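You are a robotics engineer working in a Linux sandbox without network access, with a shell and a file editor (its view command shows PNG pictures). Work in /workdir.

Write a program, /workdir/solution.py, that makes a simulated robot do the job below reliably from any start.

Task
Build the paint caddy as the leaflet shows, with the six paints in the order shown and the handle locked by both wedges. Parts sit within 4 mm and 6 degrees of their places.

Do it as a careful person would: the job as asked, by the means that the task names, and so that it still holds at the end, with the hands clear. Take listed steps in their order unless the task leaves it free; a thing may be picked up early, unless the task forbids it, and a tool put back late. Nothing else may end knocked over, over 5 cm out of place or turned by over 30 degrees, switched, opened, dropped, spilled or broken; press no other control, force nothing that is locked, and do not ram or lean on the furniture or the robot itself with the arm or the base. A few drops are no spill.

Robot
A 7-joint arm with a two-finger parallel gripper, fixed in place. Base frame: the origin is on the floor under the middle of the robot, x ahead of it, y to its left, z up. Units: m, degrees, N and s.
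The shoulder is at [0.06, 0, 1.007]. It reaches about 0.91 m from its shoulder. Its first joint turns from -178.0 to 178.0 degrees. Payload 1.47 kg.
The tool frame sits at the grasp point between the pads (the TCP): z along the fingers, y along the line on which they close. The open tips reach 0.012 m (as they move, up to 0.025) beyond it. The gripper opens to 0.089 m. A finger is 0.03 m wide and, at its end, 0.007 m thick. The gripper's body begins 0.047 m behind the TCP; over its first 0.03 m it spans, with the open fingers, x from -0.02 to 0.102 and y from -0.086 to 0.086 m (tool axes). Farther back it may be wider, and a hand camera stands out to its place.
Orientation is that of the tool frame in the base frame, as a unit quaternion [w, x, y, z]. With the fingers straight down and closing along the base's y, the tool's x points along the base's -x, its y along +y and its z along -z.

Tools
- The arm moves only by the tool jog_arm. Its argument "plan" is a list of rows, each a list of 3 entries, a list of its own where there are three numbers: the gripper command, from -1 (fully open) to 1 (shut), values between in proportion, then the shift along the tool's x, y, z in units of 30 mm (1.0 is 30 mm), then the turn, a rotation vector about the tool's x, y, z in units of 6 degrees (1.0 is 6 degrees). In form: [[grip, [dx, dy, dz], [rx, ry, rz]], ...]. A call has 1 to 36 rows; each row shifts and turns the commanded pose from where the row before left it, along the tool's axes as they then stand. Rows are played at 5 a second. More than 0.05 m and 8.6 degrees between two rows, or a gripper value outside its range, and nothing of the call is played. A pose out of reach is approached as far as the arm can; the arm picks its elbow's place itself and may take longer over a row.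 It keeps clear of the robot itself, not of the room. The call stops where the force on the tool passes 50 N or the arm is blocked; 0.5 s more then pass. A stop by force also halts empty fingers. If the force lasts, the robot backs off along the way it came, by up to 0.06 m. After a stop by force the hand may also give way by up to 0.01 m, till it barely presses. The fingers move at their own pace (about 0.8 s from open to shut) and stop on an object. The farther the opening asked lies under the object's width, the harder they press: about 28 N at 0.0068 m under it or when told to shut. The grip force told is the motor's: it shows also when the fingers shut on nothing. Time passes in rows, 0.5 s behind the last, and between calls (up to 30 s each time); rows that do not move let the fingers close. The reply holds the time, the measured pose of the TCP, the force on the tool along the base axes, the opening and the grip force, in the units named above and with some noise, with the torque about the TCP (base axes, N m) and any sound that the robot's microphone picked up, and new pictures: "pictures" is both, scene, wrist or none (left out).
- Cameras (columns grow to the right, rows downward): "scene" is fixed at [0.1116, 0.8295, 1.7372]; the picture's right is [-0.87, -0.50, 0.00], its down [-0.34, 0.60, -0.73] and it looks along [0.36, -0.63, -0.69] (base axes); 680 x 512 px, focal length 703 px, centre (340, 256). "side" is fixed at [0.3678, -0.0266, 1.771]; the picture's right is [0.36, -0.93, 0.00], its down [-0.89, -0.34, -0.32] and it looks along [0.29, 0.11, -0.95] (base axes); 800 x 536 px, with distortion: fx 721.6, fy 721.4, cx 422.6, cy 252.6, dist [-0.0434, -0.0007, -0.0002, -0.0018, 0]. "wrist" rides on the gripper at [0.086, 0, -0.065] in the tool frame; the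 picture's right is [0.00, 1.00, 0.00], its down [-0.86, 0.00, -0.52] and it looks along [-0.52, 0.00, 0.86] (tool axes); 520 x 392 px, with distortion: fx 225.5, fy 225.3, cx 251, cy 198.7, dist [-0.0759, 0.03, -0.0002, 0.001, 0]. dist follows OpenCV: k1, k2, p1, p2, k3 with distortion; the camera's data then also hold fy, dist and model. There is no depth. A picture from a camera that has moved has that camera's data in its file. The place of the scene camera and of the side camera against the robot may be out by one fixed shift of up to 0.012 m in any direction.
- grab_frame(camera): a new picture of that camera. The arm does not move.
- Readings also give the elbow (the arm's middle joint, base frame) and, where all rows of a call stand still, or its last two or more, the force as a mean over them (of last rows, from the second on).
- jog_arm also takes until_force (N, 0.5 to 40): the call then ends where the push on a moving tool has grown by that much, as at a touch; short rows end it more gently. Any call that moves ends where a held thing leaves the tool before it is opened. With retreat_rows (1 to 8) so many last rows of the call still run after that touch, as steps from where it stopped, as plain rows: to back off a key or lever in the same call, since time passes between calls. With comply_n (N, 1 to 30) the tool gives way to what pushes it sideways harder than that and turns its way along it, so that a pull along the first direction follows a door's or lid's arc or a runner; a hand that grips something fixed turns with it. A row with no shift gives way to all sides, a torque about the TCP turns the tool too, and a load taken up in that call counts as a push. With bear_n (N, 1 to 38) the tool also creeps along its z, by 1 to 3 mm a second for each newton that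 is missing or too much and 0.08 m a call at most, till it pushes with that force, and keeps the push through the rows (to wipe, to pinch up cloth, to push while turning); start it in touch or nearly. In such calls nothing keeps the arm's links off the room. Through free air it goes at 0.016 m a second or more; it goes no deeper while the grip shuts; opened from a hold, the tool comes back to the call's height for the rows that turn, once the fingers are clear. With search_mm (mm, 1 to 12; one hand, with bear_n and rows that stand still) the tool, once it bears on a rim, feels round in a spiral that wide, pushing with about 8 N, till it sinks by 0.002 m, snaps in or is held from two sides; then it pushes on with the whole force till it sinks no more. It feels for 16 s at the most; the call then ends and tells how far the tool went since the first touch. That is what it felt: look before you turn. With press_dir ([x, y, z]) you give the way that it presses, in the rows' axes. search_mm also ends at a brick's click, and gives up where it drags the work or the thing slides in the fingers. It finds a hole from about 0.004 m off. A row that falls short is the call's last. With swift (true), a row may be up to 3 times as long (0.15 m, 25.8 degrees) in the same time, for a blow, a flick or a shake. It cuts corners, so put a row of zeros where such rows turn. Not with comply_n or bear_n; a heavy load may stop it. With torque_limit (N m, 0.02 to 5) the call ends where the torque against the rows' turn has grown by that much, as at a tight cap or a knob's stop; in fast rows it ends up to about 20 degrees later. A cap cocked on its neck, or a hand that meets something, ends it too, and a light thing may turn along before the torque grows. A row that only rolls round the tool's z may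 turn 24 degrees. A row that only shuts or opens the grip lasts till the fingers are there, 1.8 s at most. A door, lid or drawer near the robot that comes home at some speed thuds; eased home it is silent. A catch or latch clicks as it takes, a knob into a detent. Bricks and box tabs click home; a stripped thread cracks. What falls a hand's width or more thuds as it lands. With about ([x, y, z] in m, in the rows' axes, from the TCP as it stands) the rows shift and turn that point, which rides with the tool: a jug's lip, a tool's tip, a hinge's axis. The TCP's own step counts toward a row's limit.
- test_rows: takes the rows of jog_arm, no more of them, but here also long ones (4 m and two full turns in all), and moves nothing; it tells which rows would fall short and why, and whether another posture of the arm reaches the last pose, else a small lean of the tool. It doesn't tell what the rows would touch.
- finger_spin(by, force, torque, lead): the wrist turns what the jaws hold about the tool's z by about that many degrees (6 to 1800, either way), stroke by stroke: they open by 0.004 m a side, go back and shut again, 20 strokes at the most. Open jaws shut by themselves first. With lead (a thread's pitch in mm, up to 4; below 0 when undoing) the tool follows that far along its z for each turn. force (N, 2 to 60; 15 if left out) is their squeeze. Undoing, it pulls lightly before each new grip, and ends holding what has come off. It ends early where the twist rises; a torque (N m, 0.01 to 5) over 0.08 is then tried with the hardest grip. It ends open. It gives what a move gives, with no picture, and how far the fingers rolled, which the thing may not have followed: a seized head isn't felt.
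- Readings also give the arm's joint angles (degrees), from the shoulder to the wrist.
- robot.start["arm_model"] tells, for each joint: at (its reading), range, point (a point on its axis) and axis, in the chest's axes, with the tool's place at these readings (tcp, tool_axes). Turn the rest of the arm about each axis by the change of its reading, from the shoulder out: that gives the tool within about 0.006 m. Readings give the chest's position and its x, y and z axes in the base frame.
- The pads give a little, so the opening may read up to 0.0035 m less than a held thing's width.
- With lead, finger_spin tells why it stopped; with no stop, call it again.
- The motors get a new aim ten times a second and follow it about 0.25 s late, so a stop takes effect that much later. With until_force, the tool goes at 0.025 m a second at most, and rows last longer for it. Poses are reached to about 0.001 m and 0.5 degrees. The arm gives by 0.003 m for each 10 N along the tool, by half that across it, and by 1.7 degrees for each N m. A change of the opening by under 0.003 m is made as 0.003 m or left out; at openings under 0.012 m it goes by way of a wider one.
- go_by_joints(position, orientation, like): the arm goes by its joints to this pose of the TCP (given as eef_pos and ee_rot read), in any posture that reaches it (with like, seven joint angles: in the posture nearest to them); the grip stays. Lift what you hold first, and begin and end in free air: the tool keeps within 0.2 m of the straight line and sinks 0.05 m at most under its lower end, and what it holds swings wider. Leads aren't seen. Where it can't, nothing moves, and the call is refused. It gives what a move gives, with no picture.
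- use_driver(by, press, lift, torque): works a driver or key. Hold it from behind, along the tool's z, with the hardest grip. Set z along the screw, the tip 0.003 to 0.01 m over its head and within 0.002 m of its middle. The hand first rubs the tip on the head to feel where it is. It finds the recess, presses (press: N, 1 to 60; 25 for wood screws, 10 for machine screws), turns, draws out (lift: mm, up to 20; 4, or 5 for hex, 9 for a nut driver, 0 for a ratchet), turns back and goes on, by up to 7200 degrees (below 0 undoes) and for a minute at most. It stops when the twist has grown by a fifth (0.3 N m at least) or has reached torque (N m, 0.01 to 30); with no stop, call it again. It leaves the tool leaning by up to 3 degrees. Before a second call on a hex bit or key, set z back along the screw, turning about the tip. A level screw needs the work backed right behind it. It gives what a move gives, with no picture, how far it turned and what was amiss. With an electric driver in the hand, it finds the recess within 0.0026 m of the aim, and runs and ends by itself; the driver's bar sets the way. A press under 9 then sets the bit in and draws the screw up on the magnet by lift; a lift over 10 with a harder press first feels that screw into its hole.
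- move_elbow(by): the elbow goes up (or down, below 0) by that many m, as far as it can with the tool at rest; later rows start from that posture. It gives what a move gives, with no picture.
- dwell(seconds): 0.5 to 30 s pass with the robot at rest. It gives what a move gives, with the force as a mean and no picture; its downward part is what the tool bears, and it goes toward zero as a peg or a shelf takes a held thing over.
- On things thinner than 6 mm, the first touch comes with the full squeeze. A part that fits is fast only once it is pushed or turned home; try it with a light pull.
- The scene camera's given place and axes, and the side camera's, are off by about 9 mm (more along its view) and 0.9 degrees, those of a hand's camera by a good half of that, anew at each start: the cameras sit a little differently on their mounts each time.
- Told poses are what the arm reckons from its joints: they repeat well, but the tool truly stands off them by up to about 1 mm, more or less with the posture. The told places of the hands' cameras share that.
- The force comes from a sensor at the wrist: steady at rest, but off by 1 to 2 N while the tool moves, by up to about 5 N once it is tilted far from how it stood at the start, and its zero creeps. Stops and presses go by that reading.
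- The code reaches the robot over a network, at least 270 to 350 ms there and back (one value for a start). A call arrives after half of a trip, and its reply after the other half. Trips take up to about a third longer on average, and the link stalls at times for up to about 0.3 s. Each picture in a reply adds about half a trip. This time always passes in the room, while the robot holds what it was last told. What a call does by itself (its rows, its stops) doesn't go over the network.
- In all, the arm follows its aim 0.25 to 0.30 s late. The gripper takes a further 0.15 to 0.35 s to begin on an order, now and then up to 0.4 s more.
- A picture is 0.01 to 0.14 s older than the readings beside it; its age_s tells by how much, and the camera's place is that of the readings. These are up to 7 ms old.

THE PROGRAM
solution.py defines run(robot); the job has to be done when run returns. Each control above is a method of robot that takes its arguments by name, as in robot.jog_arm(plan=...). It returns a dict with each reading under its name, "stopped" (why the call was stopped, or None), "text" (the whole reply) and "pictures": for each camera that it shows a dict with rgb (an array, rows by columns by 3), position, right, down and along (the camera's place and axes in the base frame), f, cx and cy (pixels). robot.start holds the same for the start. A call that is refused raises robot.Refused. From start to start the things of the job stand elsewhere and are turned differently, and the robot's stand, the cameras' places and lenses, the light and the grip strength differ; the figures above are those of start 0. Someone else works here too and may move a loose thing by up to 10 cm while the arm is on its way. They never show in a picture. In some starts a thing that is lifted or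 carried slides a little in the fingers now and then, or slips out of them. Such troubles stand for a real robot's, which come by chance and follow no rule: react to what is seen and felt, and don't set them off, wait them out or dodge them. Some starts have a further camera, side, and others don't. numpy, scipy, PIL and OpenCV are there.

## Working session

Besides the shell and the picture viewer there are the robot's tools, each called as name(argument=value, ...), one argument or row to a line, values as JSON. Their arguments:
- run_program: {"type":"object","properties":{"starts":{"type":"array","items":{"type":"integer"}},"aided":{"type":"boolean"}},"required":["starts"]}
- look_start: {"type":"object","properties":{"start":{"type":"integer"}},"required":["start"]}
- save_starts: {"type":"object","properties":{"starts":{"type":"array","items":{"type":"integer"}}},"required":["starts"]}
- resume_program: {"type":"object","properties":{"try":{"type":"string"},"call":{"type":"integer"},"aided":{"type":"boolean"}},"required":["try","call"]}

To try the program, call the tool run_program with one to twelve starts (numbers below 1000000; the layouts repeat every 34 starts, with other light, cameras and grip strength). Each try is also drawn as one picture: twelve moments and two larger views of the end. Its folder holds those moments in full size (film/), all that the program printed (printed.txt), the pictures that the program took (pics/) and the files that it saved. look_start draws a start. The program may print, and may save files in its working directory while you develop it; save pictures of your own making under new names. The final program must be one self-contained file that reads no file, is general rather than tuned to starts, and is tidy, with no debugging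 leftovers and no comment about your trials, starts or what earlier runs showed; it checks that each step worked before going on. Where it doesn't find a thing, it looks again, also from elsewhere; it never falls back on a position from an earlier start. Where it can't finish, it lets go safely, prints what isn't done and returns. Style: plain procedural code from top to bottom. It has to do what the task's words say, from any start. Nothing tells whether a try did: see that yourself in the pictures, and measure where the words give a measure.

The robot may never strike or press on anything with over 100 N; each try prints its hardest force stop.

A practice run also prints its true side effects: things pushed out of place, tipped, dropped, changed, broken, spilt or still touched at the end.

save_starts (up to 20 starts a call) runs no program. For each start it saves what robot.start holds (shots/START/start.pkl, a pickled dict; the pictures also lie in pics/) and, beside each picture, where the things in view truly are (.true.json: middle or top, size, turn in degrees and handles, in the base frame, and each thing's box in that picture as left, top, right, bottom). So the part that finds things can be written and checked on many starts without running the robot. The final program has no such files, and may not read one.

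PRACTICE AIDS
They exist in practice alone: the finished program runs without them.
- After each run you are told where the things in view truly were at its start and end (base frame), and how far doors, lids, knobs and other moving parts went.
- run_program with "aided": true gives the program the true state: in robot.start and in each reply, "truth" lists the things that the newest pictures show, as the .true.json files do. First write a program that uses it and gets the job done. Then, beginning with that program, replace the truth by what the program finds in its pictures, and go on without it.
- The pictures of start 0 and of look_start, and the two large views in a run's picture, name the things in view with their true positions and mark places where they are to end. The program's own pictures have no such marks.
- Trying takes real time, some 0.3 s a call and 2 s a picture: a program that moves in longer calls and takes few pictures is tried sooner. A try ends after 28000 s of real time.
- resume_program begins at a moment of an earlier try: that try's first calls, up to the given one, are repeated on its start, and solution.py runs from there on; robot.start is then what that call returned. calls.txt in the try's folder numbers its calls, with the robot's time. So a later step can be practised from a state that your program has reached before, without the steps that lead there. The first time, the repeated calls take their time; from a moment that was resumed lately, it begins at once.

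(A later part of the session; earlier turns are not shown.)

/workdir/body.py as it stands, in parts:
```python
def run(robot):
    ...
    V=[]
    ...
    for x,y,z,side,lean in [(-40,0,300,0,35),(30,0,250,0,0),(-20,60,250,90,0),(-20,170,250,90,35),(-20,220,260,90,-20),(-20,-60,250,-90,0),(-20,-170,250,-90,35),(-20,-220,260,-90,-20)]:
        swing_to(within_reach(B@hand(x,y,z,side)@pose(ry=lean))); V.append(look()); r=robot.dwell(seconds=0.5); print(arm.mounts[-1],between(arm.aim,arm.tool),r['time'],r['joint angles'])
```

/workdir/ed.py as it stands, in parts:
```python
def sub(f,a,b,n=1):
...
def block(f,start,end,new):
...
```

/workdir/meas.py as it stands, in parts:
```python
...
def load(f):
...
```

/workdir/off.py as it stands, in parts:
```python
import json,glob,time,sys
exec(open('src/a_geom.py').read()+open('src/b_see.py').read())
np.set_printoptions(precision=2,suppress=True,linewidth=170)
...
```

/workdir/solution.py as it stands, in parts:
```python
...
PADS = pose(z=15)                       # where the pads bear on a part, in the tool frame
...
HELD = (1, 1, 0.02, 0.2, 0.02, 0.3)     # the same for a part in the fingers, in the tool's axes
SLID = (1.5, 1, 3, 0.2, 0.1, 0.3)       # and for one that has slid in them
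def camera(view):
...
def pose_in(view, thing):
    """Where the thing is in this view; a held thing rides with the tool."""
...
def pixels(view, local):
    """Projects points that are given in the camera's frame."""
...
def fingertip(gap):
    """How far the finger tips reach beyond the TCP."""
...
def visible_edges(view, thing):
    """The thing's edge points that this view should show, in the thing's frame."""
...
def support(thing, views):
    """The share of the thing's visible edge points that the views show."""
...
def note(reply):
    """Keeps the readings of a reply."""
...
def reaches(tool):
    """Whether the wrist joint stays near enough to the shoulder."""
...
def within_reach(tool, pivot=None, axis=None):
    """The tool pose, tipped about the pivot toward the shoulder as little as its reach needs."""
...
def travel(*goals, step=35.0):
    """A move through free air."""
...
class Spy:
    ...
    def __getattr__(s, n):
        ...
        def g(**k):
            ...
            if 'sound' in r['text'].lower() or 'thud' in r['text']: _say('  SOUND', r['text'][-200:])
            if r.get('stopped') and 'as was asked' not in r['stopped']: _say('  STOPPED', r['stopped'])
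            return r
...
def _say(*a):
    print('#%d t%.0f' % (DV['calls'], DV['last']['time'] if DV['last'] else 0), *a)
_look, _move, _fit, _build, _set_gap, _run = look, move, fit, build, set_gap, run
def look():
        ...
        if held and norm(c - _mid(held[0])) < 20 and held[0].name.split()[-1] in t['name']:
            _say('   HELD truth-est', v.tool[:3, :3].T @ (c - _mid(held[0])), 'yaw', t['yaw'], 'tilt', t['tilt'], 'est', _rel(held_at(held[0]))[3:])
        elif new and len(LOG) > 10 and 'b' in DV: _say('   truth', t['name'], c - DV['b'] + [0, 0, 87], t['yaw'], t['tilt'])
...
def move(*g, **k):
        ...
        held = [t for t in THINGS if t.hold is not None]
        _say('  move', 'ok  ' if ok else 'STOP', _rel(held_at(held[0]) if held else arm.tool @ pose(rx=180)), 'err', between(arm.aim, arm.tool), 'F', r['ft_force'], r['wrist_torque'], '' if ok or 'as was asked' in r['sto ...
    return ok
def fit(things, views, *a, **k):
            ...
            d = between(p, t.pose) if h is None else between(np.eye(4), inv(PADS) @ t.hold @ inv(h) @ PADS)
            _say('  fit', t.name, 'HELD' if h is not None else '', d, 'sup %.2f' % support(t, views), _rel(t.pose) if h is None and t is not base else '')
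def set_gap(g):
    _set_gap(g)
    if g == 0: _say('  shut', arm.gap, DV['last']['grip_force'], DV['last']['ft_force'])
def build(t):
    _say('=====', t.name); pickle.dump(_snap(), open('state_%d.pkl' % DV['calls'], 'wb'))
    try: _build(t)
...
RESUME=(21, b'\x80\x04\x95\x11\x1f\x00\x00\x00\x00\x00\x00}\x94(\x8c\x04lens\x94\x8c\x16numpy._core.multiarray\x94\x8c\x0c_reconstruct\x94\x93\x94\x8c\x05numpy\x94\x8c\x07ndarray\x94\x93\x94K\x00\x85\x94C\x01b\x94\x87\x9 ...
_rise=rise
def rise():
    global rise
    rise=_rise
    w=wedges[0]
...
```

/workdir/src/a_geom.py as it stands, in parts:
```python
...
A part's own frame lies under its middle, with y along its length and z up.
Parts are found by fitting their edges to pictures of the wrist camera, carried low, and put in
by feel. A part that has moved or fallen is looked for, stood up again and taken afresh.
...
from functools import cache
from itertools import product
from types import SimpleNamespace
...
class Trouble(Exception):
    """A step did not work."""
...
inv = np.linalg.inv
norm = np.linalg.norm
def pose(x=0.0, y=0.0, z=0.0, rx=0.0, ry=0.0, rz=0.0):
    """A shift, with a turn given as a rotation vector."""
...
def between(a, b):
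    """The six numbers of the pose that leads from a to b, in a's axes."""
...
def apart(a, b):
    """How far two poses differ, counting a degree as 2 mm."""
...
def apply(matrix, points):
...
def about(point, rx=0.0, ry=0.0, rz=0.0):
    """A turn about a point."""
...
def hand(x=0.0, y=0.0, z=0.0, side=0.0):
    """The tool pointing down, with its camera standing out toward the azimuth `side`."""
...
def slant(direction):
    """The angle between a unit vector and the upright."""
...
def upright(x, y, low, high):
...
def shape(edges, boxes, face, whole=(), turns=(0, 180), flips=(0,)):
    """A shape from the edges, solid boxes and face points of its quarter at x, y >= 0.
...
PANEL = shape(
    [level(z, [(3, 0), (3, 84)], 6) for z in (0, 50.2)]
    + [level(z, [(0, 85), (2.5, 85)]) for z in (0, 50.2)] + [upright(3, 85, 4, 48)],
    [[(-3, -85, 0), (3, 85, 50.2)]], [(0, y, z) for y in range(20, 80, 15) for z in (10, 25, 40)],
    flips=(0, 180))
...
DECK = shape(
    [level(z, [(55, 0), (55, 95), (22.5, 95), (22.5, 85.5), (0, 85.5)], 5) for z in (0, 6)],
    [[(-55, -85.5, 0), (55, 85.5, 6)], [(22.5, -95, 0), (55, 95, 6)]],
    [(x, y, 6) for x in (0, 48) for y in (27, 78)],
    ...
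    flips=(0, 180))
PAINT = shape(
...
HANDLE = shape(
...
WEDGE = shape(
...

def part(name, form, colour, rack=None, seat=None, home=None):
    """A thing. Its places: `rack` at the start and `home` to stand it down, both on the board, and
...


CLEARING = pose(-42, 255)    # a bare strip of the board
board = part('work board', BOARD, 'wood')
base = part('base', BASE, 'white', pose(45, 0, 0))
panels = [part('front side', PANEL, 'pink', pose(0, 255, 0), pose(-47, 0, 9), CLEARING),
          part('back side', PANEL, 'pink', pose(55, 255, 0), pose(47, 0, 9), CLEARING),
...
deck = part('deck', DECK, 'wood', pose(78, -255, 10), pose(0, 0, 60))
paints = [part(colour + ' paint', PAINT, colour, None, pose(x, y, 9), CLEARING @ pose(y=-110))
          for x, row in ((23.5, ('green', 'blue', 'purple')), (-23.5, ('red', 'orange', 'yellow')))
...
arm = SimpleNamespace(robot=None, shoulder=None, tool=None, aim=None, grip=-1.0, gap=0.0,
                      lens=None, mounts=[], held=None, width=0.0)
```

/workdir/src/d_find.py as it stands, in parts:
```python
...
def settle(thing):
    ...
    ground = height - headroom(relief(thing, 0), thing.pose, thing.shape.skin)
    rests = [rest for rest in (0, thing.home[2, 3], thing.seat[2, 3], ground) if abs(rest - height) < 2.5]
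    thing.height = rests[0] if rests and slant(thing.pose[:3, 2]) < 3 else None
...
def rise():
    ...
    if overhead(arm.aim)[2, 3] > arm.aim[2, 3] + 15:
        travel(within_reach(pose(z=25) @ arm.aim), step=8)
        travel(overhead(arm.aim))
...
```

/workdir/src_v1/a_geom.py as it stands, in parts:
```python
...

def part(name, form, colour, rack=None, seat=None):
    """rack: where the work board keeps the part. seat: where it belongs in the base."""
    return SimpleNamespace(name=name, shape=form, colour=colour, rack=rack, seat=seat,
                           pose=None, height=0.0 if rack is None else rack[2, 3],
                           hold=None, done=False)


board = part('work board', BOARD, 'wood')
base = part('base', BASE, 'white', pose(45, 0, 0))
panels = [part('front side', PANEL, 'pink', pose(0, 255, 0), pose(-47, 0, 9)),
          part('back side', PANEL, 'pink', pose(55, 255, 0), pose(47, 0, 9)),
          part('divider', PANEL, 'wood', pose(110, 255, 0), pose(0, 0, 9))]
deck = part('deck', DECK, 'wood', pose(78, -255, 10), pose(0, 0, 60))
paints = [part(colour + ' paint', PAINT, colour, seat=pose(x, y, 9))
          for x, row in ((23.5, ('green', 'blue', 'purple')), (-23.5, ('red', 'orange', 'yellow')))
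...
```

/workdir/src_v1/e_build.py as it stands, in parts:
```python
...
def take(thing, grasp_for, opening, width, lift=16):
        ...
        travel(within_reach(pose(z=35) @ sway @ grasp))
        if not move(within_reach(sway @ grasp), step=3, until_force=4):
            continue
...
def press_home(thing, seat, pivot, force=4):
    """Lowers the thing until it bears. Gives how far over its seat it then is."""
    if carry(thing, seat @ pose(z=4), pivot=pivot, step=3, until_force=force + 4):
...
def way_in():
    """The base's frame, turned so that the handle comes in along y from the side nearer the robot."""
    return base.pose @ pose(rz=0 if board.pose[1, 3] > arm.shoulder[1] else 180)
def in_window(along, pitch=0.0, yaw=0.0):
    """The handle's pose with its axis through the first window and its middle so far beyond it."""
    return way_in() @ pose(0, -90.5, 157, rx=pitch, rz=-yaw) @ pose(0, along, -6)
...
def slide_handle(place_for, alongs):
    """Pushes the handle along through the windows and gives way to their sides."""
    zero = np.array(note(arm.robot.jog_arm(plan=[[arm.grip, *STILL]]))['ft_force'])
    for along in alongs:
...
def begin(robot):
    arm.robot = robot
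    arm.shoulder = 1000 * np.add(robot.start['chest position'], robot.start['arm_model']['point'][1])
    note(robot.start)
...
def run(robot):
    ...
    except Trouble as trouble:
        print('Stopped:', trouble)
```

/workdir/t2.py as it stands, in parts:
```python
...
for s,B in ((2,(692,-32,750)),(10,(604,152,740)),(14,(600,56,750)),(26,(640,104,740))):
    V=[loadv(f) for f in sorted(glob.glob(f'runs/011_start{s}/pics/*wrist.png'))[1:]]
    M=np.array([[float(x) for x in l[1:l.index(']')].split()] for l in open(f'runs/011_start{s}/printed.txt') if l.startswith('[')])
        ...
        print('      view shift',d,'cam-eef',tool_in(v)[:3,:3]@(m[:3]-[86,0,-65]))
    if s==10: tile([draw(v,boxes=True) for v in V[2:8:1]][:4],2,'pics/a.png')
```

```bash
cd /workdir && cat > src/e_take.py <<'E'
# ---------------------------------------------------------------- grasps

def grasp(tool, width, opening, cost=0.0, slack=pose()):
    """tool: the hand's pose on the part. slack: how the part gives way as the fingers shut."""
    return SimpleNamespace(tool=tool, width=width, opening=opening, cost=cost, slack=slack)


def fits(heights, tool, way):
    """Whether the hand can stand there, open and shut, without touching the height map."""
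    return can_pose(tool) and all(headroom(heights, tool, hand_skin(round(gap))) > 0.4
                                  for gap in (way.opening, way.width))


def way_in():
    """The base's frame, turned so that the handle comes in along y from the side nearer the robot."""
    return base.pose @ pose(rz=0 if board.pose[1, 3] > arm.shoulder[1] else 180)


def in_window(along, pitch=0.0, yaw=0.0):
    """The handle's pose with its axis through the first window and its middle so far beyond it."""
    return way_in() @ pose(0, -90.5, 157, rx=pitch, rz=-yaw) @ pose(0, along, -6)


def usual_grasp(thing, place):
    """The grasp with which a part that stands at this place is put in. It lets the hand and its
    camera pass the posts, and leans as far as the arm's reach needs."""
    if thing.shape is PANEL:
        return grasp(hand(0, 0 if thing.seat[0, 3] else -23, 44, 90), 6, 26)
    if thing.shape is PAINT:
        return grasp(hand(z=104, side=-90 * np.sign(thing.seat[1, 3])), 25.5, 46)
    for lean in range(25):
        if thing.shape is DECK:      # in two holes, across the corner
            tool = about((0, 27, 3), ry=-lean) @ hand(0, 27, 15 + max(lean - 3, 0) * 0.6, 41)
            way, farthest = grasp(tool, 49, 66), pose(z=20) @ place
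        elif thing.shape is HANDLE:  # behind the middle, so that it goes in until it balances
            tool = pose(0, -25 - lean / 3, 6, rx=-lean) @ hand(z=12 + lean / 4, side=-90)
            way, farthest = grasp(tool, 18, 36), pose(z=20) @ in_window(-135)
        else:                        # by the faces of the head
            tool = pose(z=39.5 + lean / 4, ry=-lean) @ hand(z=25)
            way, farthest = grasp(tool, 6, 24), base.pose @ thing.seat @ pose(z=55)
        if reaches(farthest @ tool):
            break
    return way


def equal_poses(thing, place):
    """The poses in which the part is as good as in this one. The hearts have to stay upright."""
    return [place @ twin for twin in thing.shape.twins if thing.colour != 'pink' or twin[2, 2] > 0]


def ready_pose(thing, place, heights):
    """Of the poses equal to this one, the best for the usual grasp; None if the hand cannot."""
    wanted = way_in() if thing is handle else base.pose
    for same in sorted(equal_poses(thing, place), key=lambda same: norm(between(wanted, same)[3:])):
        way = usual_grasp(thing, same)
        if same[2, 2] > 0 and fits(heights, same @ way.tool, way):
            return same
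    return None


def grasps_at(frame, width, depths, leans, opening=None):
    """Grasps across the frame's y from its z side, with the pads reaching `depth` past its origin."""
    ways = []
    for depth, lean, side in product(depths, leans, (0, 180)):
        angle = np.radians(lean)
        tips = frame @ pose(-11 * np.sin(2 * angle), 0, 15.5 * abs(np.sin(angle)) - depth, ry=lean)
        ways.append(grasp(tips @ hand(z=fingertip(width), side=side), width, opening or width + 16,
                          abs(frame[1, 3]) / 3 + abs(lean) / 5 + 100 / depth))
    return ways


def other_grasps(form):
    """The grasps by which a part can be picked up when it lies anyhow."""
    ways, sideways = [], pose(ry=90) @ pose(rz=90)
    if form is PANEL:
        for y in (0, 25, 50):
            ways += grasps_at(pose(3, y, 25.1) @ sideways, 50, (3.5, 5, 9), (-20, 0, 20), 64)
            for way, tip in product(grasps_at(pose(0, y, 50.2, rz=90), 6, (10, 16, 22), range(-45, 46, 15)),
                                    range(-24, 25, 4)):
                ways.append(grasp(way.tool, 6, 22 + 1.6 * abs(tip), way.cost + 2.5 * abs(tip),
                                  about((0, 0, 3), ry=tip)))
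    elif form is DECK:
        for turn in (-41, 41):
            ways += grasps_at(pose(0, 27, 6, rz=turn), 49, (4.5, 10), (0,), 66)
        ways += grasps_at(pose(23.5, 27, 6), 36, (5, 10), (-12, -6, 0, 6, 12), 48)
        ways += grasps_at(pose(55, 0, 3) @ pose(ry=90) @ pose(rz=90), 6, (12,), (-30, 0, 30))
        ways += grasps_at(pose(0, 85.5, 3, rx=-90), 6, (12,), (-30, 0, 30))
    elif form is PAINT:
        ways += grasps_at(pose(z=100), 25.5, (10, 19), (0, 20, 40))
        for z in (35, 55):
            ways += grasps_at(pose(z=z, ry=90), 34, (7, 13), (-60, -45, -30, 0, 30, 45), 48)
    elif form is HANDLE:
        for y in (0, 25, 50, 75):
            ways += grasps_at(pose(0, y, 12, rz=90), 18, (7, 10.5, 15), (-25, 0, 25))
            ways += grasps_at(pose(9, y, 6) @ sideways, 12, (10, 15), (-25, 0, 25))
    else:
        ways += grasps_at(pose(z=54), 6, (14,), (0, 30, 60))
        ways += grasps_at(pose(0, 3, 42, rx=-90) @ pose(rz=90), 22, (3.5, 4.8, 9), range(-60, 61, 15))
    return [grasp(twin @ way.tool, way.width, way.opening, way.cost, twin @ way.slack @ inv(twin))
            for way in ways for twin in form.twins]


# ---------------------------------------------------------------- taking, carrying, putting down

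# Sideways steps, in mm, for the tries at an opening.
TRIES = 0.7 * np.array([(0, 0), (0, 0), (1, 0), (-1, 0), (0, 1), (0, -1), (1, 1), (-1, -1),
                        (1, -1), (-1, 1), (2, 0), (-2, 0), (0, 2), (0, -2)])


def take(thing, way):
    """Brings the hand round a thing, checking by eye twice, and shuts it."""
    def tool(back=0):
        return within_reach(thing.pose @ way.slack @ way.tool @ pose(z=-back))

    go_over(tool(70))
    set_gap(way.opening)
    travel(tool(70))
    thing.lost = not find(thing, [look()])
    if thing.lost:
        raise Trouble('it is not where it was')
    travel(tool(40))
    thing.lost = not (move(tool(), step=3, until_force=4) and find(thing, [look()], 3))
    if thing.lost:
        raise Trouble('the hand does not get round it')
    travel(tool())
    off = between(arm.aim, arm.tool) * [1, 0, 1, 0, 1, 0]
    set_gap(0)
    if abs(arm.gap - way.width) > 3:
        set_gap(way.opening)
        thing.lost = True
        raise Trouble('the fingers have missed it')
    thing.hold = inv(arm.aim @ pose(*off)) @ thing.pose @ way.slack
    arm.held, arm.width, arm.first_hold = thing, arm.gap, thing.hold


def let_go(thing, room):
    """Opens the fingers by `room`."""
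    leave(thing)
    set_gap(arm.width + room)


def carry(thing, *places, pivot=None, step=10.0, force=7):
    """Moves the held thing through these poses, tipped where the reach needs that, until it meets
    that force. Tells whether it got through."""
    goals = [within_reach(place @ inv(thing.hold), place[:3, 3] if pivot is None else pivot)
             for place in places]
    return move(*goals, step=step, until_force=force)


def carry_low(thing, goal):
    """Takes the held thing to over the goal."""
    places = low_way(thing, goal, 26 if thing.shape is PAINT else 19)
    if not carry(thing, *places):
        carry(thing, pose(z=12) @ held_at(thing), force=15)
        check_hold(thing, look())
        raise Trouble('it met something on its way')


def check_hold(thing, view):
    """Measures how the thing sits in the fingers. Gives how far it has slid and turned in them."""
    start, down = thing.hold, -view.tool[2, :3] * [1, 0, 1]
    fit([thing], [view], HELD, (4, 3, 2, 1.5))
    best, score = thing.hold, support(thing, [view]) + 0.1
    for slide, turn in product((0, 3, 6, 9, 12, 15), (0, 3, -3, 8, -8, 15, -15, 24, -24)):
        if score < 0.95 and (turn == 0 or thing.shape is not WEDGE):
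            thing.hold = pose(*slide * down) @ about(PADS[:3, 3], ry=turn) @ start
            fit([thing], [view], SLID)
            rating = support(thing, [view]) - abs(turn) / 200
            if rating > max(score, 0.5):
                best, score = thing.hold, rating
    thing.hold = best
    change = between(PADS, best @ inv(arm.first_hold) @ PADS)
    return norm(change[:3]), norm(change[3:])


def lower_into(thing, seat, mouth, inside):
    """Lowers the thing into the opening whose rim it meets `mouth` mm over its seat, until it is
    only `inside` mm over it. seat gives that pose from a view. Gives the seat and where the rim is."""
    for dx, dy in TRIES:
        view = look()
        if check_hold(thing, view)[1] > 5:
            raise Trouble('it has turned in the fingers')
        place = seat(view)
        line = place @ pose(dx, dy)
        rim = apply(line, [0, 0, mouth])
        if carry(thing, line @ pose(z=mouth + 3), pivot=rim, step=2, force=3):
            carry(thing, line @ pose(z=inside), pivot=rim, step=1, force=3)
        height = between(line, held_at(thing))[2]
        if height < inside + 3:
            return place, rim
        if height > mouth + 2.5:
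            thing.hold = inv(arm.tool) @ pose(z=mouth - height) @ held_at(thing)
        carry(thing, place @ pose(z=mouth + 8), pivot=rim, step=4, force=15)
    raise Trouble('it does not go in')


def press_home(thing, place, pivot, force=4):
    """Lowers the thing until it bears."""
    if carry(thing, place @ pose(z=4), pivot=pivot, step=3, force=force + 4):
        carry(thing, place @ pose(z=-6), pivot=pivot, step=1, force=force)


def bare_places(thing, *turns):
    """Poses near the thing in which it would rest, turned like this, on a bare part of the board."""
    heights, skin, places = relief(thing, 6), thing.shape.skin[::7], []
    here = between(board.pose, thing.pose if thing.hold is None else held_at(thing))
    for turn, x, y in product(turns, range(-120, 100, 15), range(-330, 331, 20)):
        place = pose(x, y, -apply(turn, thing.shape.skin[::2])[:, 2].min()) @ turn
        if (np.abs(apply(place, skin)[:, :2]) < (135, 365)).all():
            if headroom(heights, board.pose @ place, skin) > -0.5:
                places.append((np.hypot(x - here[0], y - here[1]) + x / 2, board.pose @ place))
    return [place for _, place in sorted(places, key=lambda pair: pair[0])]


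def resting_places(thing):
    """Lists of poses to put a thing down in: first those from which it can be put in as usual,
    then those from which it can be taken in a better way."""
    heights = relief(thing, 3)
    if thing.shape in (PANEL, PAINT):
        places = (place for place in bare_places(thing, pose())
                  if ready_pose(thing, place, heights) is not None)
        yield list(islice(places, 0, 16, 2))
    else:
        yield [board.pose @ thing.rack]
    if thing.shape is PANEL:    # flat on the end walls, where the fingers get round its top edge
        yield [base.pose @ pose(-26, 0, 63, ry=-90)]
    if thing.shape in (PANEL, HANDLE):    # so slanted that it falls flat
        yield bare_places(thing, *(pose(ry=angle) for angle in (-50, -35, 35, 50)))[:60:3]
    else:
        yield bare_places(thing, *(pose(rz=turn) @ pose(rx=90) for turn in (0, 90, 180, 270)))[:24:3]


def plan_putting(thing, ways):
    """The best of these grasps, each with the tool's pose at the start, and a place to go with it."""
    for places in resting_places(thing):
        options = []
        for (way, start), place in product(ways, places):
            for same in equal_poses(thing, place):
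                end = same @ way.tool
                if end[2, 2] < -0.1:
                    turned = slant(start[:3, :3].T @ end[:3, 2]) + slant([0, 0, start[:3, 0] @ end[:3, 0]])
                    cost = (slant(-start[:3, 2]) ** 2 + slant(-end[:3, 2]) ** 2) / 100 + turned / 15
                    options.append((cost + way.cost + norm(end[:3, 3] - start[:3, 3]) / 15, way, same))
        options.sort(key=lambda option: option[0])
        for heights in (relief(thing, 4), relief(thing, 1)):
            for _, way, place in options[:6000]:
                if fits(heights, place @ way.tool, way):
                    return way, place
    raise Trouble('there is no way to stand it up')


def put_at(thing, place):
    """Puts the held thing down there. Unless it then stands level, it has to be looked for."""
    def stand(view):
        follow_board([view])
        return min(equal_poses(thing, board.pose @ thing.rack), key=lambda same: apart(same, place))

    level_there = slant(place[:3, 2]) < 3 or slant(place[:3, 2]) > 177
    carry_low(thing, pose(z=12) @ place)
    if thing.shape is WEDGE and level_there:
        place = lower_into(thing, stand, 24, 11)[0]
    carry(thing, pose(z=-7) @ place, step=1.2, force=3)
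    let_go(thing, 14)
    thing.pose = max(equal_poses(thing, place), key=lambda same: same[2, 2])
    thing.height, thing.lost = between(board.pose, thing.pose)[2], not level_there
    travel(within_reach(arm.aim @ pose(z=-35)), step=4)


def put_down(thing):
    """Finds a place for the held thing and puts it there."""
    way = grasp(inv(thing.hold), arm.width, arm.width + 14)
    put_at(thing, plan_putting(thing, [(way, arm.aim)])[1])


def stand_up(thing):
    """Takes a thing by any grasp that the hand has room for, and puts it down in a better pose."""
    tight, roomy, with_it, ways = relief(thing, 1), relief(thing, 4), relief(), []
    for way in other_grasps(thing.shape):
        tool = thing.pose @ way.slack @ way.tool
        if tool[2, 2] < -0.1 and fits(tight, tool, way) and fits(with_it, tool @ pose(z=-45), way):
            way.cost += 0 if fits(roomy, tool, way) else 25
            ways.append((way, tool))
    way, place = plan_putting(thing, sorted(ways, key=lambda pair: pair[0].cost)[:150])
    take(thing, way)
    move(within_reach(pose(z=5) @ arm.aim @ pose(z=-10)), step=2, until_force=10)
    put_at(thing, place)


E
git mv 2>/dev/null; rm src/e_build.py; cat > src/f_build.py <<'E'
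# ---------------------------------------------------------------- putting the parts in

def seat_of(thing):
    """Where the part belongs: a paint under its hole, a wedge in its slot."""
    if thing.shape is PAINT:
        return standing(deck.pose @ thing.seat, thing.seat[2, 3])
    if thing.shape is WEDGE:
        x = between(base.pose, handle.pose @ pose(y=thing.seat[1, 3]))[0]
        return base.pose @ pose(x, between(base.pose, handle.pose)[1]) @ thing.seat
    return base.pose @ thing.seat


def watch_caddy(view):
    """Measures the caddy in this view, and the board too if the caddy is not where it was."""
    refit([view])
    if max(support(thing, [view]) for thing in (board, deck if deck.done else base)) < 0.3:
        follow_board([view])
        refit([view])
        raise Trouble('the caddy is not where it was')


def is_seated(thing):
    """Whether the part sits in its place. If so, its frame is made to agree with the seat's."""
    seat = base.pose @ thing.seat
    place = min(equal_poses(thing, thing.pose), key=lambda same: apart(seat, same))
    off = between(seat, place)
    if norm(off[:3]) > 3.5 or norm(off[3:5 if thing.shape is PAINT else 6]) > 5:
        return False
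    thing.pose, thing.height = place, thing.seat[2, 3]
    return True


def confirm(thing):
    """Backs off from the part just let go and looks whether it sits in its place."""
    travel(within_reach(arm.aim @ pose(z=-35)), step=6)
    travel(within_reach(pose(z=35) @ arm.aim))
    view = look()
    refit([view])
    thing.pose = standing(thing.pose, thing.seat[2, 3])
    fit([thing], [view], (3, 3, 3, 1, 1, 2))
    thing.lost = not (is_seen(thing, [view], 0.5) and is_seated(thing))


def put_in(thing):
    """Takes a side, the divider, the deck, a paint or a wedge and lowers it into its place."""
    def seat(view):
        watch_caddy(view)
        return seat_of(thing)

    # The rim's height over the seat, a height at which the part is surely in, and the last push.
    mouth, inside, force = ((51, 42, 4) if thing.shape is PANEL else (114, 100, 4) if thing is deck
                            else (57, 47, 4) if thing.shape is PAINT else (36, 15, 8))
    take(thing, usual_grasp(thing, thing.pose))
    # The divider and the back side pass between the posts turned, which leaves room at their ends.
    turn = pose(rz=30 if thing.shape is PANEL and thing.seat[0, 3] >= 0 else 0)
    carry_low(thing, seat_of(thing) @ pose(z=mouth + 17) @ turn)
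    view = look()
    if check_hold(thing, view)[1] > 5:
        raise Trouble('it has turned in the fingers')
    if not carry(thing, seat(view) @ pose(z=mouth + 9), step=6, force=4):
        carry(thing, pose(z=8) @ held_at(thing), force=15)
    place, rim = lower_into(thing, seat, mouth, inside)
    press_home(thing, place, (rim + place[:3, 3]) / 2 if thing.shape is PANEL else rim, force)
    let_go(thing, 15 if thing is deck else 10)
    confirm(thing)


def depth_in_window(place):
    """How far the middle of a handle in this pose is past the first window; None if it is not in."""
    x, y, z = apply(inv(place), apply(in_window(0), HANDLE.middle)) - HANDLE.middle
    if np.hypot(x, z) > 5 or abs(y) > 112:
        return None
    return -y * np.sign(place[:3, 1] @ way_in()[:3, 1])


def sight_handle():
    """Measures the held handle and the caddy. Tells whether the handle still sits well in the hand."""
    view = look()
    slid, turned = check_hold(handle, view)
    watch_caddy(view)
    return slid < 7 and turned < 4


def slide_handle(*places):
    """Pushes the handle along in the windows, with a fresh look each time that it rubs."""
    for place in places:
        for _ in range(4):
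            if carry(handle, place(), step=2, force=3):
                break
            sight_handle()
        else:
            raise Trouble('it jams in the windows')


def enter_first_window():
    """Brings the handle to the first window from outside, and its end into it."""
    carry_low(handle, in_window(-140))
    for dx, dz in TRIES[:, ::-1] * 1.2:
        if not sight_handle():
            raise Trouble('it has slid in the fingers')
        carry(handle, in_window(-126), step=4)
        sight_handle()
        shift = pose(dx, 0, dz)
        carry(handle, in_window(-122) @ shift, step=2)
        if carry(handle, in_window(-113) @ shift, step=1, force=3):
            return shift
        carry(handle, in_window(-126), step=4, force=15)
    raise Trouble('it does not go into the first window')


def enter_second_window():
    """Slides the handle on until its end is in the second window. Gives its pitch and yaw."""
    for dx, dz in TRIES[:, ::-1] * 1.2:
        carry(handle, in_window(55), step=3, force=4)
        sight_handle()
        aim = np.degrees(np.array([dz, dx]) / 176)
        carry(handle, in_window(59, *aim), step=2)
        if carry(handle, in_window(68, *aim), step=1, force=3):
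            return aim
    raise Trouble('it does not go into the second window')


def rest_handle(along):
    """Lets the handle go where it lies on the sills."""
    sight_handle()
    carry(handle, in_window(along) @ pose(z=-0.7), step=1.5)
    let_go(handle, 14)
    handle.height = handle.seat[2, 3]


def put_handle_in():
    """Pushes the handle into the first window until it balances, then takes it again inside."""
    along, shift = depth_in_window(handle.pose), pose()
    handle.pose = min(equal_poses(handle, handle.pose), key=lambda same: apart(in_window(0), same)
                      ) if along is not None else handle.pose
    if along is None or along < -10:
        take(handle, usual_grasp(handle, handle.pose))
        if along is None:
            along, shift = -113, pose(*enter_first_window()[:3, 3] / 2)
        slide_handle(*(lambda depth=depth: in_window(depth) @ shift
                       for depth in range(-100, 1, 25) if depth > along))
        rest_handle(0)
        along = 0
    take(handle, grasp(hand(0, 25 - along if along < 70 else 0, 19, -90), 18, 36))
    aim = enter_second_window() if along < 70 else (0, 0)
    slide_handle(lambda: in_window(88, *aim))
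    rest_handle(90.5)
    confirm(handle)


# ---------------------------------------------------------------- the job

def free_the_hand():
    """Puts the held thing down where it is safe."""
    thing = arm.held
    along = depth_in_window(held_at(thing)) if thing is handle else None
    if along is not None and along > -10:
        rest_handle(along if along > 70 else 0)
        return
    if along is not None:
        carry(handle, in_window(-140), step=4, force=15)
    put_down(thing)


def next_step(thing):
    """Does what the part needs next, as things now stand."""
    if arm.held:
        free_the_hand()
    elif thing.lost:
        search(thing)
    elif is_seated(thing):
        thing.done = True
    elif thing is handle and depth_in_window(thing.pose) is not None:
        put_handle_in()
    else:
        place = None if thing.height is None else ready_pose(thing, thing.pose, relief(thing))
        if place is None:
            stand_up(thing)
        else:
            thing.pose = place
            put_handle_in() if thing is handle else put_in(thing)


def build(thing):
    """Works on a part until it sits in its place."""
    for _ in range(24):
        try:
            next_step(thing)
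        except Trouble as trouble:
            print(f'{thing.name}: {trouble}')
        if thing.done:
            return
    raise Trouble(f'the {thing.name} could not be put in')


def begin(robot):
    arm.robot = robot
    arm.shoulder = 1000 * np.add(robot.start['chest position'], robot.start['arm_model']['point'][1])
    note(robot.start)
    arm.aim = arm.tool


def run(robot):
    begin(robot)
    try:
        survey()
        for thing in STEPS:
            build(thing)
        rise()
    except Trouble as trouble:
        print('Stopped:', trouble)
E
cat > /tmp/e2.py <<'E'
from ed import *
sub('a_geom.py','from itertools import product','from itertools import islice, product')
block('a_geom.py','def part(','board = part','''def part(name, form, colour, rack=None, seat=None):
    """A thing, with its place on the board at the start (rack) and its place in the base (seat).

    height: over the board while it stands level, else None. hold: its pose on the tool while it
    is held. lost: its pose is no more than a guess. views: those in which it was last spotted."""
    return SimpleNamespace(name=name, shape=form, colour=colour, rack=rack, seat=seat, pose=None,
                           height=0.0 if rack is None else rack[2, 3], hold=None, views=[],
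                           lost=False, done=False)


''')
sub('a_geom.py',', CLEARING)',')',0)
sub('a_geom.py',"None, pose(x, y, 9), CLEARING @ pose(y=-110))","seat=pose(x, y, 9))")
sub('a_geom.py',"held=None, width=0.0)","held=None, width=0.0, first_hold=None)")
sub('d_find.py',"rests = [rest for rest in (0, thing.home[2, 3], thing.seat[2, 3], ground) if abs(rest - height) < 2.5]",
"rests = [0, thing.seat[2, 3], ground] if thing.rack is None else [0, thing.rack[2, 3], thing.seat[2, 3], ground]\n    rests = sorted((rest for rest in rests if abs(rest - height) < 2.5), key=lambda rest: abs(rest - height))")
sub('d_find.py',"travel(within_reach(pose(z=25) @ arm.aim), step=8)","travel(within_reach(arm.aim @ pose(z=-35)), step=8)")
sub('e_take.py',"if thing.shape in (PANEL, PAINT):","if thing.shape is PANEL or thing.shape is PAINT:")
sub('e_take.py',"if thing.shape in (PANEL, HANDLE): ","if thing.shape is PANEL or thing is handle: ")
E
PYTHONPATH=. python /tmp/e2.py
cat > dev.py <<'E'

# ======== development wrapper
import pickle, time, traceback, sys
np.set_printoptions(precision=2, suppress=True, linewidth=200)
LOG = []; DV = dict(calls=0, last=None, truth={}, t=0, notes=[], quiet=0); OUT = open('log.txt', 'w')
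def _rel(T):
    o = base.pose if base.pose is not None else np.eye(4)
    return between(o, T)
_print = print
def _say(*a): _print('#%d t%.0f' % (DV['calls'], DV['t']), *a, file=OUT, flush=True)
def print(*a): _say('NOTE', *a); DV['notes'].append('#%d ' % DV['calls'] + ' '.join(map(str, a)))
class Spy:
    def __init__(s, r): s.r = r; s.start = r.start; s.Refused = r.Refused
    def __getattr__(s, n):
        f = getattr(s.r, n)
        def g(**k):
            DV['calls'] += 1
            try: r = f(**k)
            except s.Refused as e: DV['calls'] -= 0; _say('  REFUSED', n, str(e)[:200]); raise
            DV['last'] = r; DV['t'] = r.get('time', DV['t'])
            if 'thud' in r['text']: _say('  SOUND thud')
            if r.get('stopped') and 'as was asked' not in r['stopped']: _say('  STOPPED', r['stopped'], r['joint angles'])
            return r
        return g
def _mid(t): return apply(held_at(t), t.shape.middle)
def _snap():
    return dict(arm={k: v for k, v in vars(arm).items() if k not in ('robot', 'held')}, held=arm.held and arm.held.name,
                things={t.name: {k: v for k, v in vars(t).items() if k not in ('shape', 'views')} for t in THINGS})
_look, _move, _fit, _build, _set_gap, _run, _check_hold, _spot, _settle, _next, _take, _put_at, _carry_low = look, move, fit, build, set_gap, run, check_hold, spot, settle, next_step, take, put_at, carry_low
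def look():
    v = _look(); v.call = DV['calls']
    truth = DV['last'].get('truth', [])
    LOG.append(dict(call=v.call, tool=v.tool, gap=v.gap, dist=v.dist, focal=v.focal, centre=v.centre, before=pickle.dumps(_snap()), truth=truth))
    if len(LOG) > 1: LOG[-2].setdefault('after', LOG[-1]['before'])
    held = arm.held
    for t in truth:
        c = 1000 * np.array(t['centre']); old = DV['truth'].setdefault(t['name'], [])
        new = not any(norm(c - o) < 2.5 and abs(t['tilt'] - k) < 2 for o, k in old)
        if held and norm(c - _mid(held)) < 25 and held.name.split()[-1] in t['name']:
            _say('   HELD truth-est', v.tool[:3, :3].T @ (c - _mid(held)), 'yaw', t['yaw'], 'tilt', t['tilt'], 'est', _rel(held_at(held))[3:])
        elif new and len(LOG) > 10 and base.pose is not None: _say('   truth', t['name'], apply(inv(base.pose), c), t['yaw'], t['tilt'])
        if new: old.append((c, t['tilt']))
    return v
def move(*g, **k):
    if LOG: LOG[-1].setdefault('after', pickle.dumps(_snap()))
    ok = _move(*g, **k); r = DV['last']
    if 'until_force' in k or not ok:
        _say('  move', 'ok  ' if ok else 'STOP', _rel(held_at(arm.held) if arm.held else arm.tool @ pose(rx=180)), 'err', between(arm.aim, arm.tool), 'F', r['ft_force'], r['wrist_torque'])
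    return ok
def fit(things, views, *a, **k):
    old = [(t.pose, t.hold) for t in things]
    _fit(things, views, *a, **k)
    if not DV['quiet'] and len(things) == 1 and base.pose is not None:
        for t, (p, h) in zip(things, old):
            _say('  fit', t.name, between(p, t.pose), 'sup %.2f' % support(t, views), _rel(t.pose) if t is not base else 'board %.2f' % support(board, views))
def check_hold(t, v):
    h = t.hold; DV['quiet'] += 1
    try: r = _check_hold(t, v)
    finally: DV['quiet'] -= 1
    _say('  hold', between(PADS, t.hold @ inv(h) @ PADS), 'sup %.2f' % support(t, [v]), 'slid %.1f turned %.1f' % r, 'SLID' if r[0] > 3 or r[1] > 2.5 else ''); return r
def spot(t, views, x, y):
    DV['quiet'] += 1; t0 = time.time()
    pickle.dump(dict(name=t.name, calls=[v.call for v in views], x=x, y=y, snap=pickle.dumps(_snap())), open('spot_%d.pkl' % DV['calls'], 'wb'))
    try: r = _spot(t, views, x, y)
    finally: DV['quiet'] -= 1
    _say('  SPOT', t.name, r, '%.0fs' % (time.time() - t0), 'sup %.2f' % support(t, views) if r else ''); return r
def settle(t):
    _settle(t); _say('  SETTLED mid', apply(inv(base.pose) @ t.pose, t.shape.middle), 'rot', _rel(t.pose)[3:], 'slant %.0f' % slant(t.pose[:3, 2]), 'height', t.height)
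def take(t, w):
    _say('  TAKE', t.name, 'tool', between(np.eye(4), w.tool), 'w', w.width, w.opening, 'slack', between(np.eye(4), w.slack)[4].round(), 'att', attitude(t.pose @ w.slack @ w.tool)); _take(t, w)
def put_at(t, p):
    _say('  PUT', t.name, _rel(p), 'att', attitude(p @ inv(t.hold))); _put_at(t, p)
def carry_low(t, goal):
    todo = INJECT.get(t.name) or INJECT.get(t.name.split()[-1]); DV.setdefault('n', {}); n = DV['n'][t.name] = DV['n'].get(t.name, 0) + 1
    t0 = time.time(); places = low_way(t, goal, 26 if t.shape is PAINT else 19) if todo or ROUTES else None
    if places: _say('  ROUTE %.0fs' % (time.time() - t0), len(places), ' '.join(str(_rel(p)[[0, 1, 2, 5]].round().astype(int)) for p in places[::max(1, len(places) // 8)] + places[-1:]))
    if todo and n == 1 and RND.random() < todo[0]:
        k = int(RND.uniform(*todo[1:3]) * (len(places) - 3)) + 1
        carry(t, *places[:k]); held, arm.held = arm.held, None; arm.grip = 1 - (arm.width + 5) / 44.4
        kick = pose(0, 0, todo[3] * RND.random(), *RND.normal(size=3) * todo[4]) if len(todo) > 3 else pose()
        if len(todo) > 3: arm.grip = 1.0; carry(t, pose(z=kick[2, 3]) @ places[k]); carry(t, pose(z=kick[2, 3]) @ places[k] @ about(t.shape.middle, *between(pose(), kick)[3:])); arm.grip = 1 - (arm.width + 12) / 44.4; places[k:] = [held_at(t)] * 3
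        _say('  INJECT', _rel(held_at(t))); carry(t, *places[k:k + 3]); t.lost = True; leave(t); raise Trouble('injected drop')
    _carry_low(t, goal)
def set_gap(g):
    _set_gap(g)
    if g == 0: _say('  shut', round(arm.gap, 1), DV['last']['grip_force'], DV['last']['ft_force'])
def next_step(t):
    pickle.dump(_snap(), open('state_%d.pkl' % DV['calls'], 'wb')); _say('--- step'); _next(t)
def build(t):
    _say('=====', t.name); _build(t)
def run(robot):
    global RND
    RND = np.random.default_rng(int(np.asarray(robot.start['pictures']['wrist']['rgb']).sum()) if 'wrist' in robot.start.get('pictures', {}) else 0)
    robot = Spy(robot)
    try:
        if RESUME is None: _run(robot)
        else:
            begin(robot); DV['calls'] = RESUME[0]; s = pickle.loads(RESUME[1]); vars(arm).update(s['arm'])
            for t in THINGS:
                vars(t).update({k: v for k, v in s['things'][t.name].items() if k not in ('seat', 'rack')})
                if t.name == s['held']: arm.held = t
                elif t.height is None and not t.done: t.lost = True
            LOG.extend([{}] * 10)
            for t in [t for t in STEPS if not t.done][:RESUME[2]]: build(t)
            rise()
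    except Exception: traceback.print_exc(file=OUT); _print(traceback.format_exc()[-700:])
    _say('end', [t.name for t in STEPS if not t.done]); _print('; '.join(DV['notes'])[-500:]); _print('left:', [t.name for t in STEPS if not t.done]); pickle.dump([l for l in LOG if 'call' in l], open('log.pkl', 'wb'))
E
cat > mk.py <<'E'
import sys,glob,os
src=''.join(open(f).read() for f in sorted(glob.glob('src/*.py')))
if len(sys.argv)>1 and sys.argv[1]=='final': open('solution.py','w').write(src); sys.exit()
res='None'
if len(sys.argv)>2: res=repr((int(sys.argv[2]),open(f'runs/{sys.argv[1]}/state_{sys.argv[2]}.pkl','rb').read(),int(sys.argv[3]) if len(sys.argv)>3 else 99))
open('solution.py','w').write(src+open('dev.py').read()+'RESUME='+res+'\nINJECT='+os.environ.get('INJ','{}')+'\nROUTES='+os.environ.get('ROUTES','0')+'\n')
E
cat > dv.py <<'E'
import pickle,sys,glob,time
exec(''.join(open(f).read() for f in sorted(glob.glob('src/*.py'))))
np.set_printoptions(precision=2,suppress=True,linewidth=170)
def restore(b):
    s=pickle.loads(b)
    if 'arm' in s: vars(arm).update(s['arm'])
    else: arm.lens=s['lens']; arm.aim=arm.tool=s['aim']; arm.shoulder=np.array([60,0,1007.]); arm.gap=30
    arm.held=None
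    for t in THINGS:
        vars(t).update({k:v for k,v in s['things'][t.name].items() if k not in('seat','rack')})
        if t.hold is not None: arm.held=t
class Run:
    def __init__(s,r):
        s.r='runs/'+r; s.log=pickle.load(open(s.r+'/log.pkl','rb')); s.f=sorted(glob.glob(s.r+'/pics/*wrist.png'),key=lambda f:int(f.split('/')[-1].split('_')[0]))
        s.f=s.f[-len(s.log):]; s.calls=[l['call'] for l in s.log]
    def view(s,c,when='after'):
        i=s.calls.index(c); l=s.log[i]; rgb=cv2.imread(s.f[i])[:,:,::-1]
        v=SimpleNamespace(rgb=rgb,image=cv2.GaussianBlur(rgb.astype(np.float32),(0,0),0.6),name=s.r[5:]+' #%d'%c,truth=l.get('truth',[]),**{k:l[k] for k in('tool','gap','dist','focal','centre')})
        if when: restore(l.get(when,l['before']))
        return v
def draw(v,things=None,s=2):
    im=cv2.resize(np.ascontiguousarray(v.rgb),None,fx=s,fy=s,interpolation=cv2.INTER_CUBIC)
    for t in THINGS if things is None else things:
        if t.pose is None or t.lost: continue
        e=visible_edges(v,t)
        for u in pixels(v,apply(inv(camera(v))@pose_in(v,t),e[:,:3])): cv2.circle(im,tuple(np.round(((u+.5)*s-.5)*16).astype(int)),12,(0,0,255) if t.hold is None else (0,255,0),-1,cv2.LINE_AA,4)
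    cv2.putText(im,v.name,(4,14),0,0.5,(255,0,0))
    return im
def tile(ims,cols,out='pics/a.png'):
    h=max(i.shape[0] for i in ims);w=max(i.shape[1] for i in ims)
    W=np.zeros((h*((len(ims)+cols-1)//cols),w*cols,3),np.uint8)
    for i,m in enumerate(ims): W[h*(i//cols):h*(i//cols)+m.shape[0],w*(i%cols):w*(i%cols)+m.shape[1]]=m
    cv2.imwrite(out,W[:,:,::-1])
E
cat > t4.py <<'E'
from dv import *
import sys
for run in sys.argv[1:]:
  restore(open(f'runs/{run}/state_21.pkl','rb').read()); print(run, board.pose[:3,3])
  for t in STEPS:
    t0=time.time()
    p=ready_pose(t,t.pose,relief(t))
    if p is None:
        tight, roomy, with_it, ways = relief(t, 1), relief(t, 4), relief(), []
        for way in other_grasps(t.shape):
            tool = t.pose @ way.slack @ way.tool
            if tool[2, 2] < -0.1 and fits(tight, tool, way) and fits(with_it, tool @ pose(z=-45), way): ways.append((way,tool))
        print(t.name,'not ready',len(ways),time.time()-t0)
        way,place=plan_putting(t,sorted(ways, key=lambda pair: pair[0].cost)[:150]); print('   ',between(np.eye(4),way.tool),between(np.eye(4),way.slack)[4],between(base.pose,place),time.time()-t0)
        t.pose=place; p=ready_pose(t,t.pose,relief(t))
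    t.pose=p; w=usual_grasp(t,p); arm.aim=arm.tool=p@w.tool; t.hold=inv(w.tool); arm.gap=w.width
    mouth=51 if t.shape is PANEL else 114 if t is deck else 57 if t.shape is PAINT else 36
    goal=in_window(-140) if t is handle else seat_of(t)@pose(z=mouth+17)@pose(rz=30 if t.shape is PANEL and t.seat[0,3]>=0 else 0)
    t0=time.time(); P=low_way(t,goal,26 if t.shape is PAINT else 19)
    print(t.name,'%.1fs'%(time.time()-t0),len(P),' '.join(','.join(map(str,between(base.pose,p)[[0,1,2,5]].round().astype(int))) for p in P[::max(1,len(P)//9)]+P[-1:]))
    t.hold=None; t.pose=seat_of(t); t.done=True
E
python t4.py 016_start1 015_start2
```

```text
016_start1 [647.13  60.44 748.53]
front side 0.1s 48 -45,255,31,0 -74,225,19,0 -89,198,19,0 -89,168,19,0 -89,138,19,0 -89,108,19,0 -89,78,19,0 -86,48,19,0 -86,18,19,0 -59,0,79,0 -47,0,79,0
back side 0.1s 60 10,255,31,0 47,222,39,0 83,222,39,0 101,189,19,0 101,153,19,0 92,117,19,0 89,81,19,0 86,45,19,0 86,9,19,0 71,-18,28,20 47,0,77,30
divider not ready 553 0.7323334217071533
    [  -0.    -25.93   56.21 -119.27 -119.27  -15.7 ] -4.0 [-14.77 250.25  -0.38  -0.     0.01  -0.07] 0.9394149780273438
divider 0.1s 55 -15,250,19,0 -48,213,31,0 -84,177,19,0 -87,141,19,0 -87,105,19,0 -84,69,19,0 -84,33,19,0 -69,9,78,30 -33,3,78,30 0,0,78,30 0,0,78,30
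deck 0.1s 61 33,-255,29,0 45,-222,29,0 81,-204,79,0 90,-174,79,0 90,-138,79,0 90,-102,79,0 90,-66,79,0 90,-30,79,0 72,0,193,0 36,0,193,0 0,0,193,0 0,0,193,0
green paint 0.1s 92 -150,-325,26,0 -97,-375,51,0 -37,-354,26,0 -34,-294,26,0 -34,-234,26,0 5,-177,26,0 65,-132,26,0 80,-72,34,0 80,-12,34,0 29,48,92,0 24,54,92,0
blue paint 0.0s 50 -80,-185,26,0 -52,-165,26,0 -22,-165,26,0 8,-165,26,0 38,-162,26,0 68,-141,26,0 77,-111,26,0 77,-81,26,0 74,-51,92,0 44,-21,92,0 24,0,92,0
purple paint 0.0s 55 -150,-255,26,0 -118,-222,26,0 -85,-192,26,0 -49,-156,26,0 -13,-141,26,0 23,-141,26,0 59,-138,26,0 80,-102,26,0 56,-66,92,0 24,-54,92,0 24,-54,92,0
red paint 0.0s 76 -80,-325,26,0 -33,-282,26,0 -33,-234,26,0 -69,-186,26,0 -90,-138,26,0 -90,-90,26,0 -96,-42,26,0 -99,3,26,0 -87,51,34,0 -38,54,92,0 -23,54,92,0
orange paint 0.0s 43 -150,-185,26,0 -129,-165,26,0 -105,-141,26,0 -90,-117,26,0 -90,-93,26,0 -90,-69,26,0 -90,-45,26,0 -90,-21,26,0 -80,0,92,0 -56,0,92,0 -32,0,92,0 -23,0,92,0
yellow paint 0.0s 45 -80,-255,26,0 -90,-228,26,0 -90,-198,26,0 -90,-168,26,0 -90,-138,26,0 -90,-108,26,0 -90,-78,26,0 -74,-54,92,0 -44,-54,92,0 -23,-54,92,0
handle 0.1s 52 -140,0,29,0 -111,-29,29,0 -108,-59,24,0 -108,-89,24,0 -90,-119,19,0 -90,-149,19,0 -90,-179,19,0 -78,-209,19,0 -63,-230,19,0 -33,-230,19,0 -3,-230,151,0 0,-231,151,0
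left wedge 0.0s 34 -135,290,45,0 -135,273,45,0 -117,255,19,0 -99,237,19,0 -84,222,19,0 -72,204,19,0 -72,186,19,0 -63,168,19,0 -48,150,71,0 -33,132,130,0 -15,114,181,0 0,99,191,0 0,99,191,0
right wedge 0.0s 83 -135,215,45,0 -156,165,19,0 -174,111,19,0 -174,57,19,0 -174,3,19,0 -174,-51,19,0 -159,-105,19,0 -114,-150,19,0 -60,-144,65,0 -6,-105,191,0 0,-99,191,0
015_start2 [695.95 -40.01 748.44]
front side 0.0s 48 -45,255,44,0 -74,225,44,0 -95,195,19,0 -101,168,19,0 -95,138,19,0 -92,108,19,0 -86,78,19,0 -86,48,19,0 -86,18,19,0 -59,0,79,0 -47,0,79,0
back side not ready 928 1.0432615280151367
    [  -0.     -0.93   56.21 -119.27 -119.27  -15.7 ] 0.0 [-15.36 249.96   0.    -0.     0.01   0.03] 1.2318880558013916
back side 0.1s 52 -15,250,44,0 14,219,44,0 44,192,44,0 74,171,69,0 86,141,44,0 86,111,44,0 86,81,44,0 86,51,44,0 74,21,44,0 74,-9,44,0 53,-6,77,30 47,0,77,30
divider not ready 464 0.6249735355377197
    [  0.     0.    65.04 127.28 127.28   0.  ] -12.000000000000002 [-15.36 249.96   0.    -0.     0.01   0.03] 0.8202440738677979
divider 0.1s 55 -15,250,44,0 -51,213,44,0 -87,177,44,0 -96,141,19,0 -87,105,19,0 -84,69,19,0 -84,33,19,0 -69,9,78,30 -33,3,78,30 0,0,78,30 0,0,78,30
deck 0.1s 44 33,-255,44,0 18,-234,44,0 9,-210,44,0 0,-186,193,0 0,-162,193,0 0,-138,193,0 0,-114,193,0 0,-90,193,0 0,-66,193,0 0,-42,193,0 0,-18,193,0 0,0,193,0
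green paint 0.1s 110 -150,-325,26,0 -84,-375,51,0 -30,-330,26,0 -30,-258,26,0 -30,-186,26,0 -72,-132,26,0 -90,-60,26,0 -99,12,26,0 -54,54,92,0 18,54,92,0 24,54,92,0
blue paint 0.0s 51 -80,-185,26,0 -90,-159,26,0 -90,-129,26,0 -90,-99,26,0 -90,-69,26,0 -90,-39,26,0 -90,-9,34,0 -63,0,92,0 -33,0,92,0 -3,0,92,0 24,0,92,0 24,0,92,0
purple paint 0.0s 54 -150,-255,26,0 -117,-222,26,0 -90,-189,26,0 -90,-153,26,0 -90,-117,26,0 -90,-81,26,0 -75,-54,92,0 -39,-54,92,0 -3,-54,92,0 24,-54,92,0
red paint 0.0s 76 -80,-325,26,0 -35,-285,26,0 -32,-237,26,0 -65,-189,26,0 -89,-141,26,0 -89,-93,26,0 -92,-45,26,0 -98,0,26,0 -89,48,34,0 -41,54,92,0 -23,54,92,0
orange paint 0.0s 43 -150,-185,26,0 -128,-165,26,0 -104,-141,26,0 -89,-117,26,0 -89,-93,26,0 -89,-69,26,0 -89,-45,26,0 -89,-21,26,0 -80,0,92,0 -56,0,92,0 -32,0,92,0 -23,0,92,0
yellow paint 0.0s 45 -80,-255,26,0 -89,-225,26,0 -89,-195,26,0 -89,-165,26,0 -89,-135,26,0 -89,-105,26,0 -89,-78,26,0 -77,-54,92,0 -47,-54,92,0 -23,-54,92,0
handle 0.1s 48 -140,0,29,-180 -111,29,29,-180 -108,56,26,180 -102,86,26,180 -99,116,19,180 -99,146,44,180 -87,176,44,180 -72,206,44,180 -42,230,44,180 -12,230,44,180 0,230,151,180
left wedge 0.0s 39 -135,290,45,0 -129,267,45,0 -108,246,19,0 -96,222,19,0 -93,198,19,0 -93,174,19,0 -81,150,20,0 -57,126,62,0 -33,117,131,0 -9,102,181,0 0,99,191,0
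right wedge 0.1s 82 -135,215,45,0 -159,162,19,0 -174,108,19,0 -174,54,19,0 -174,0,19,0 -174,-54,19,0 -156,-108,19,0 -102,-147,19,0 -51,-138,61,0 0,-99,191,0 0,-99,191,0
```

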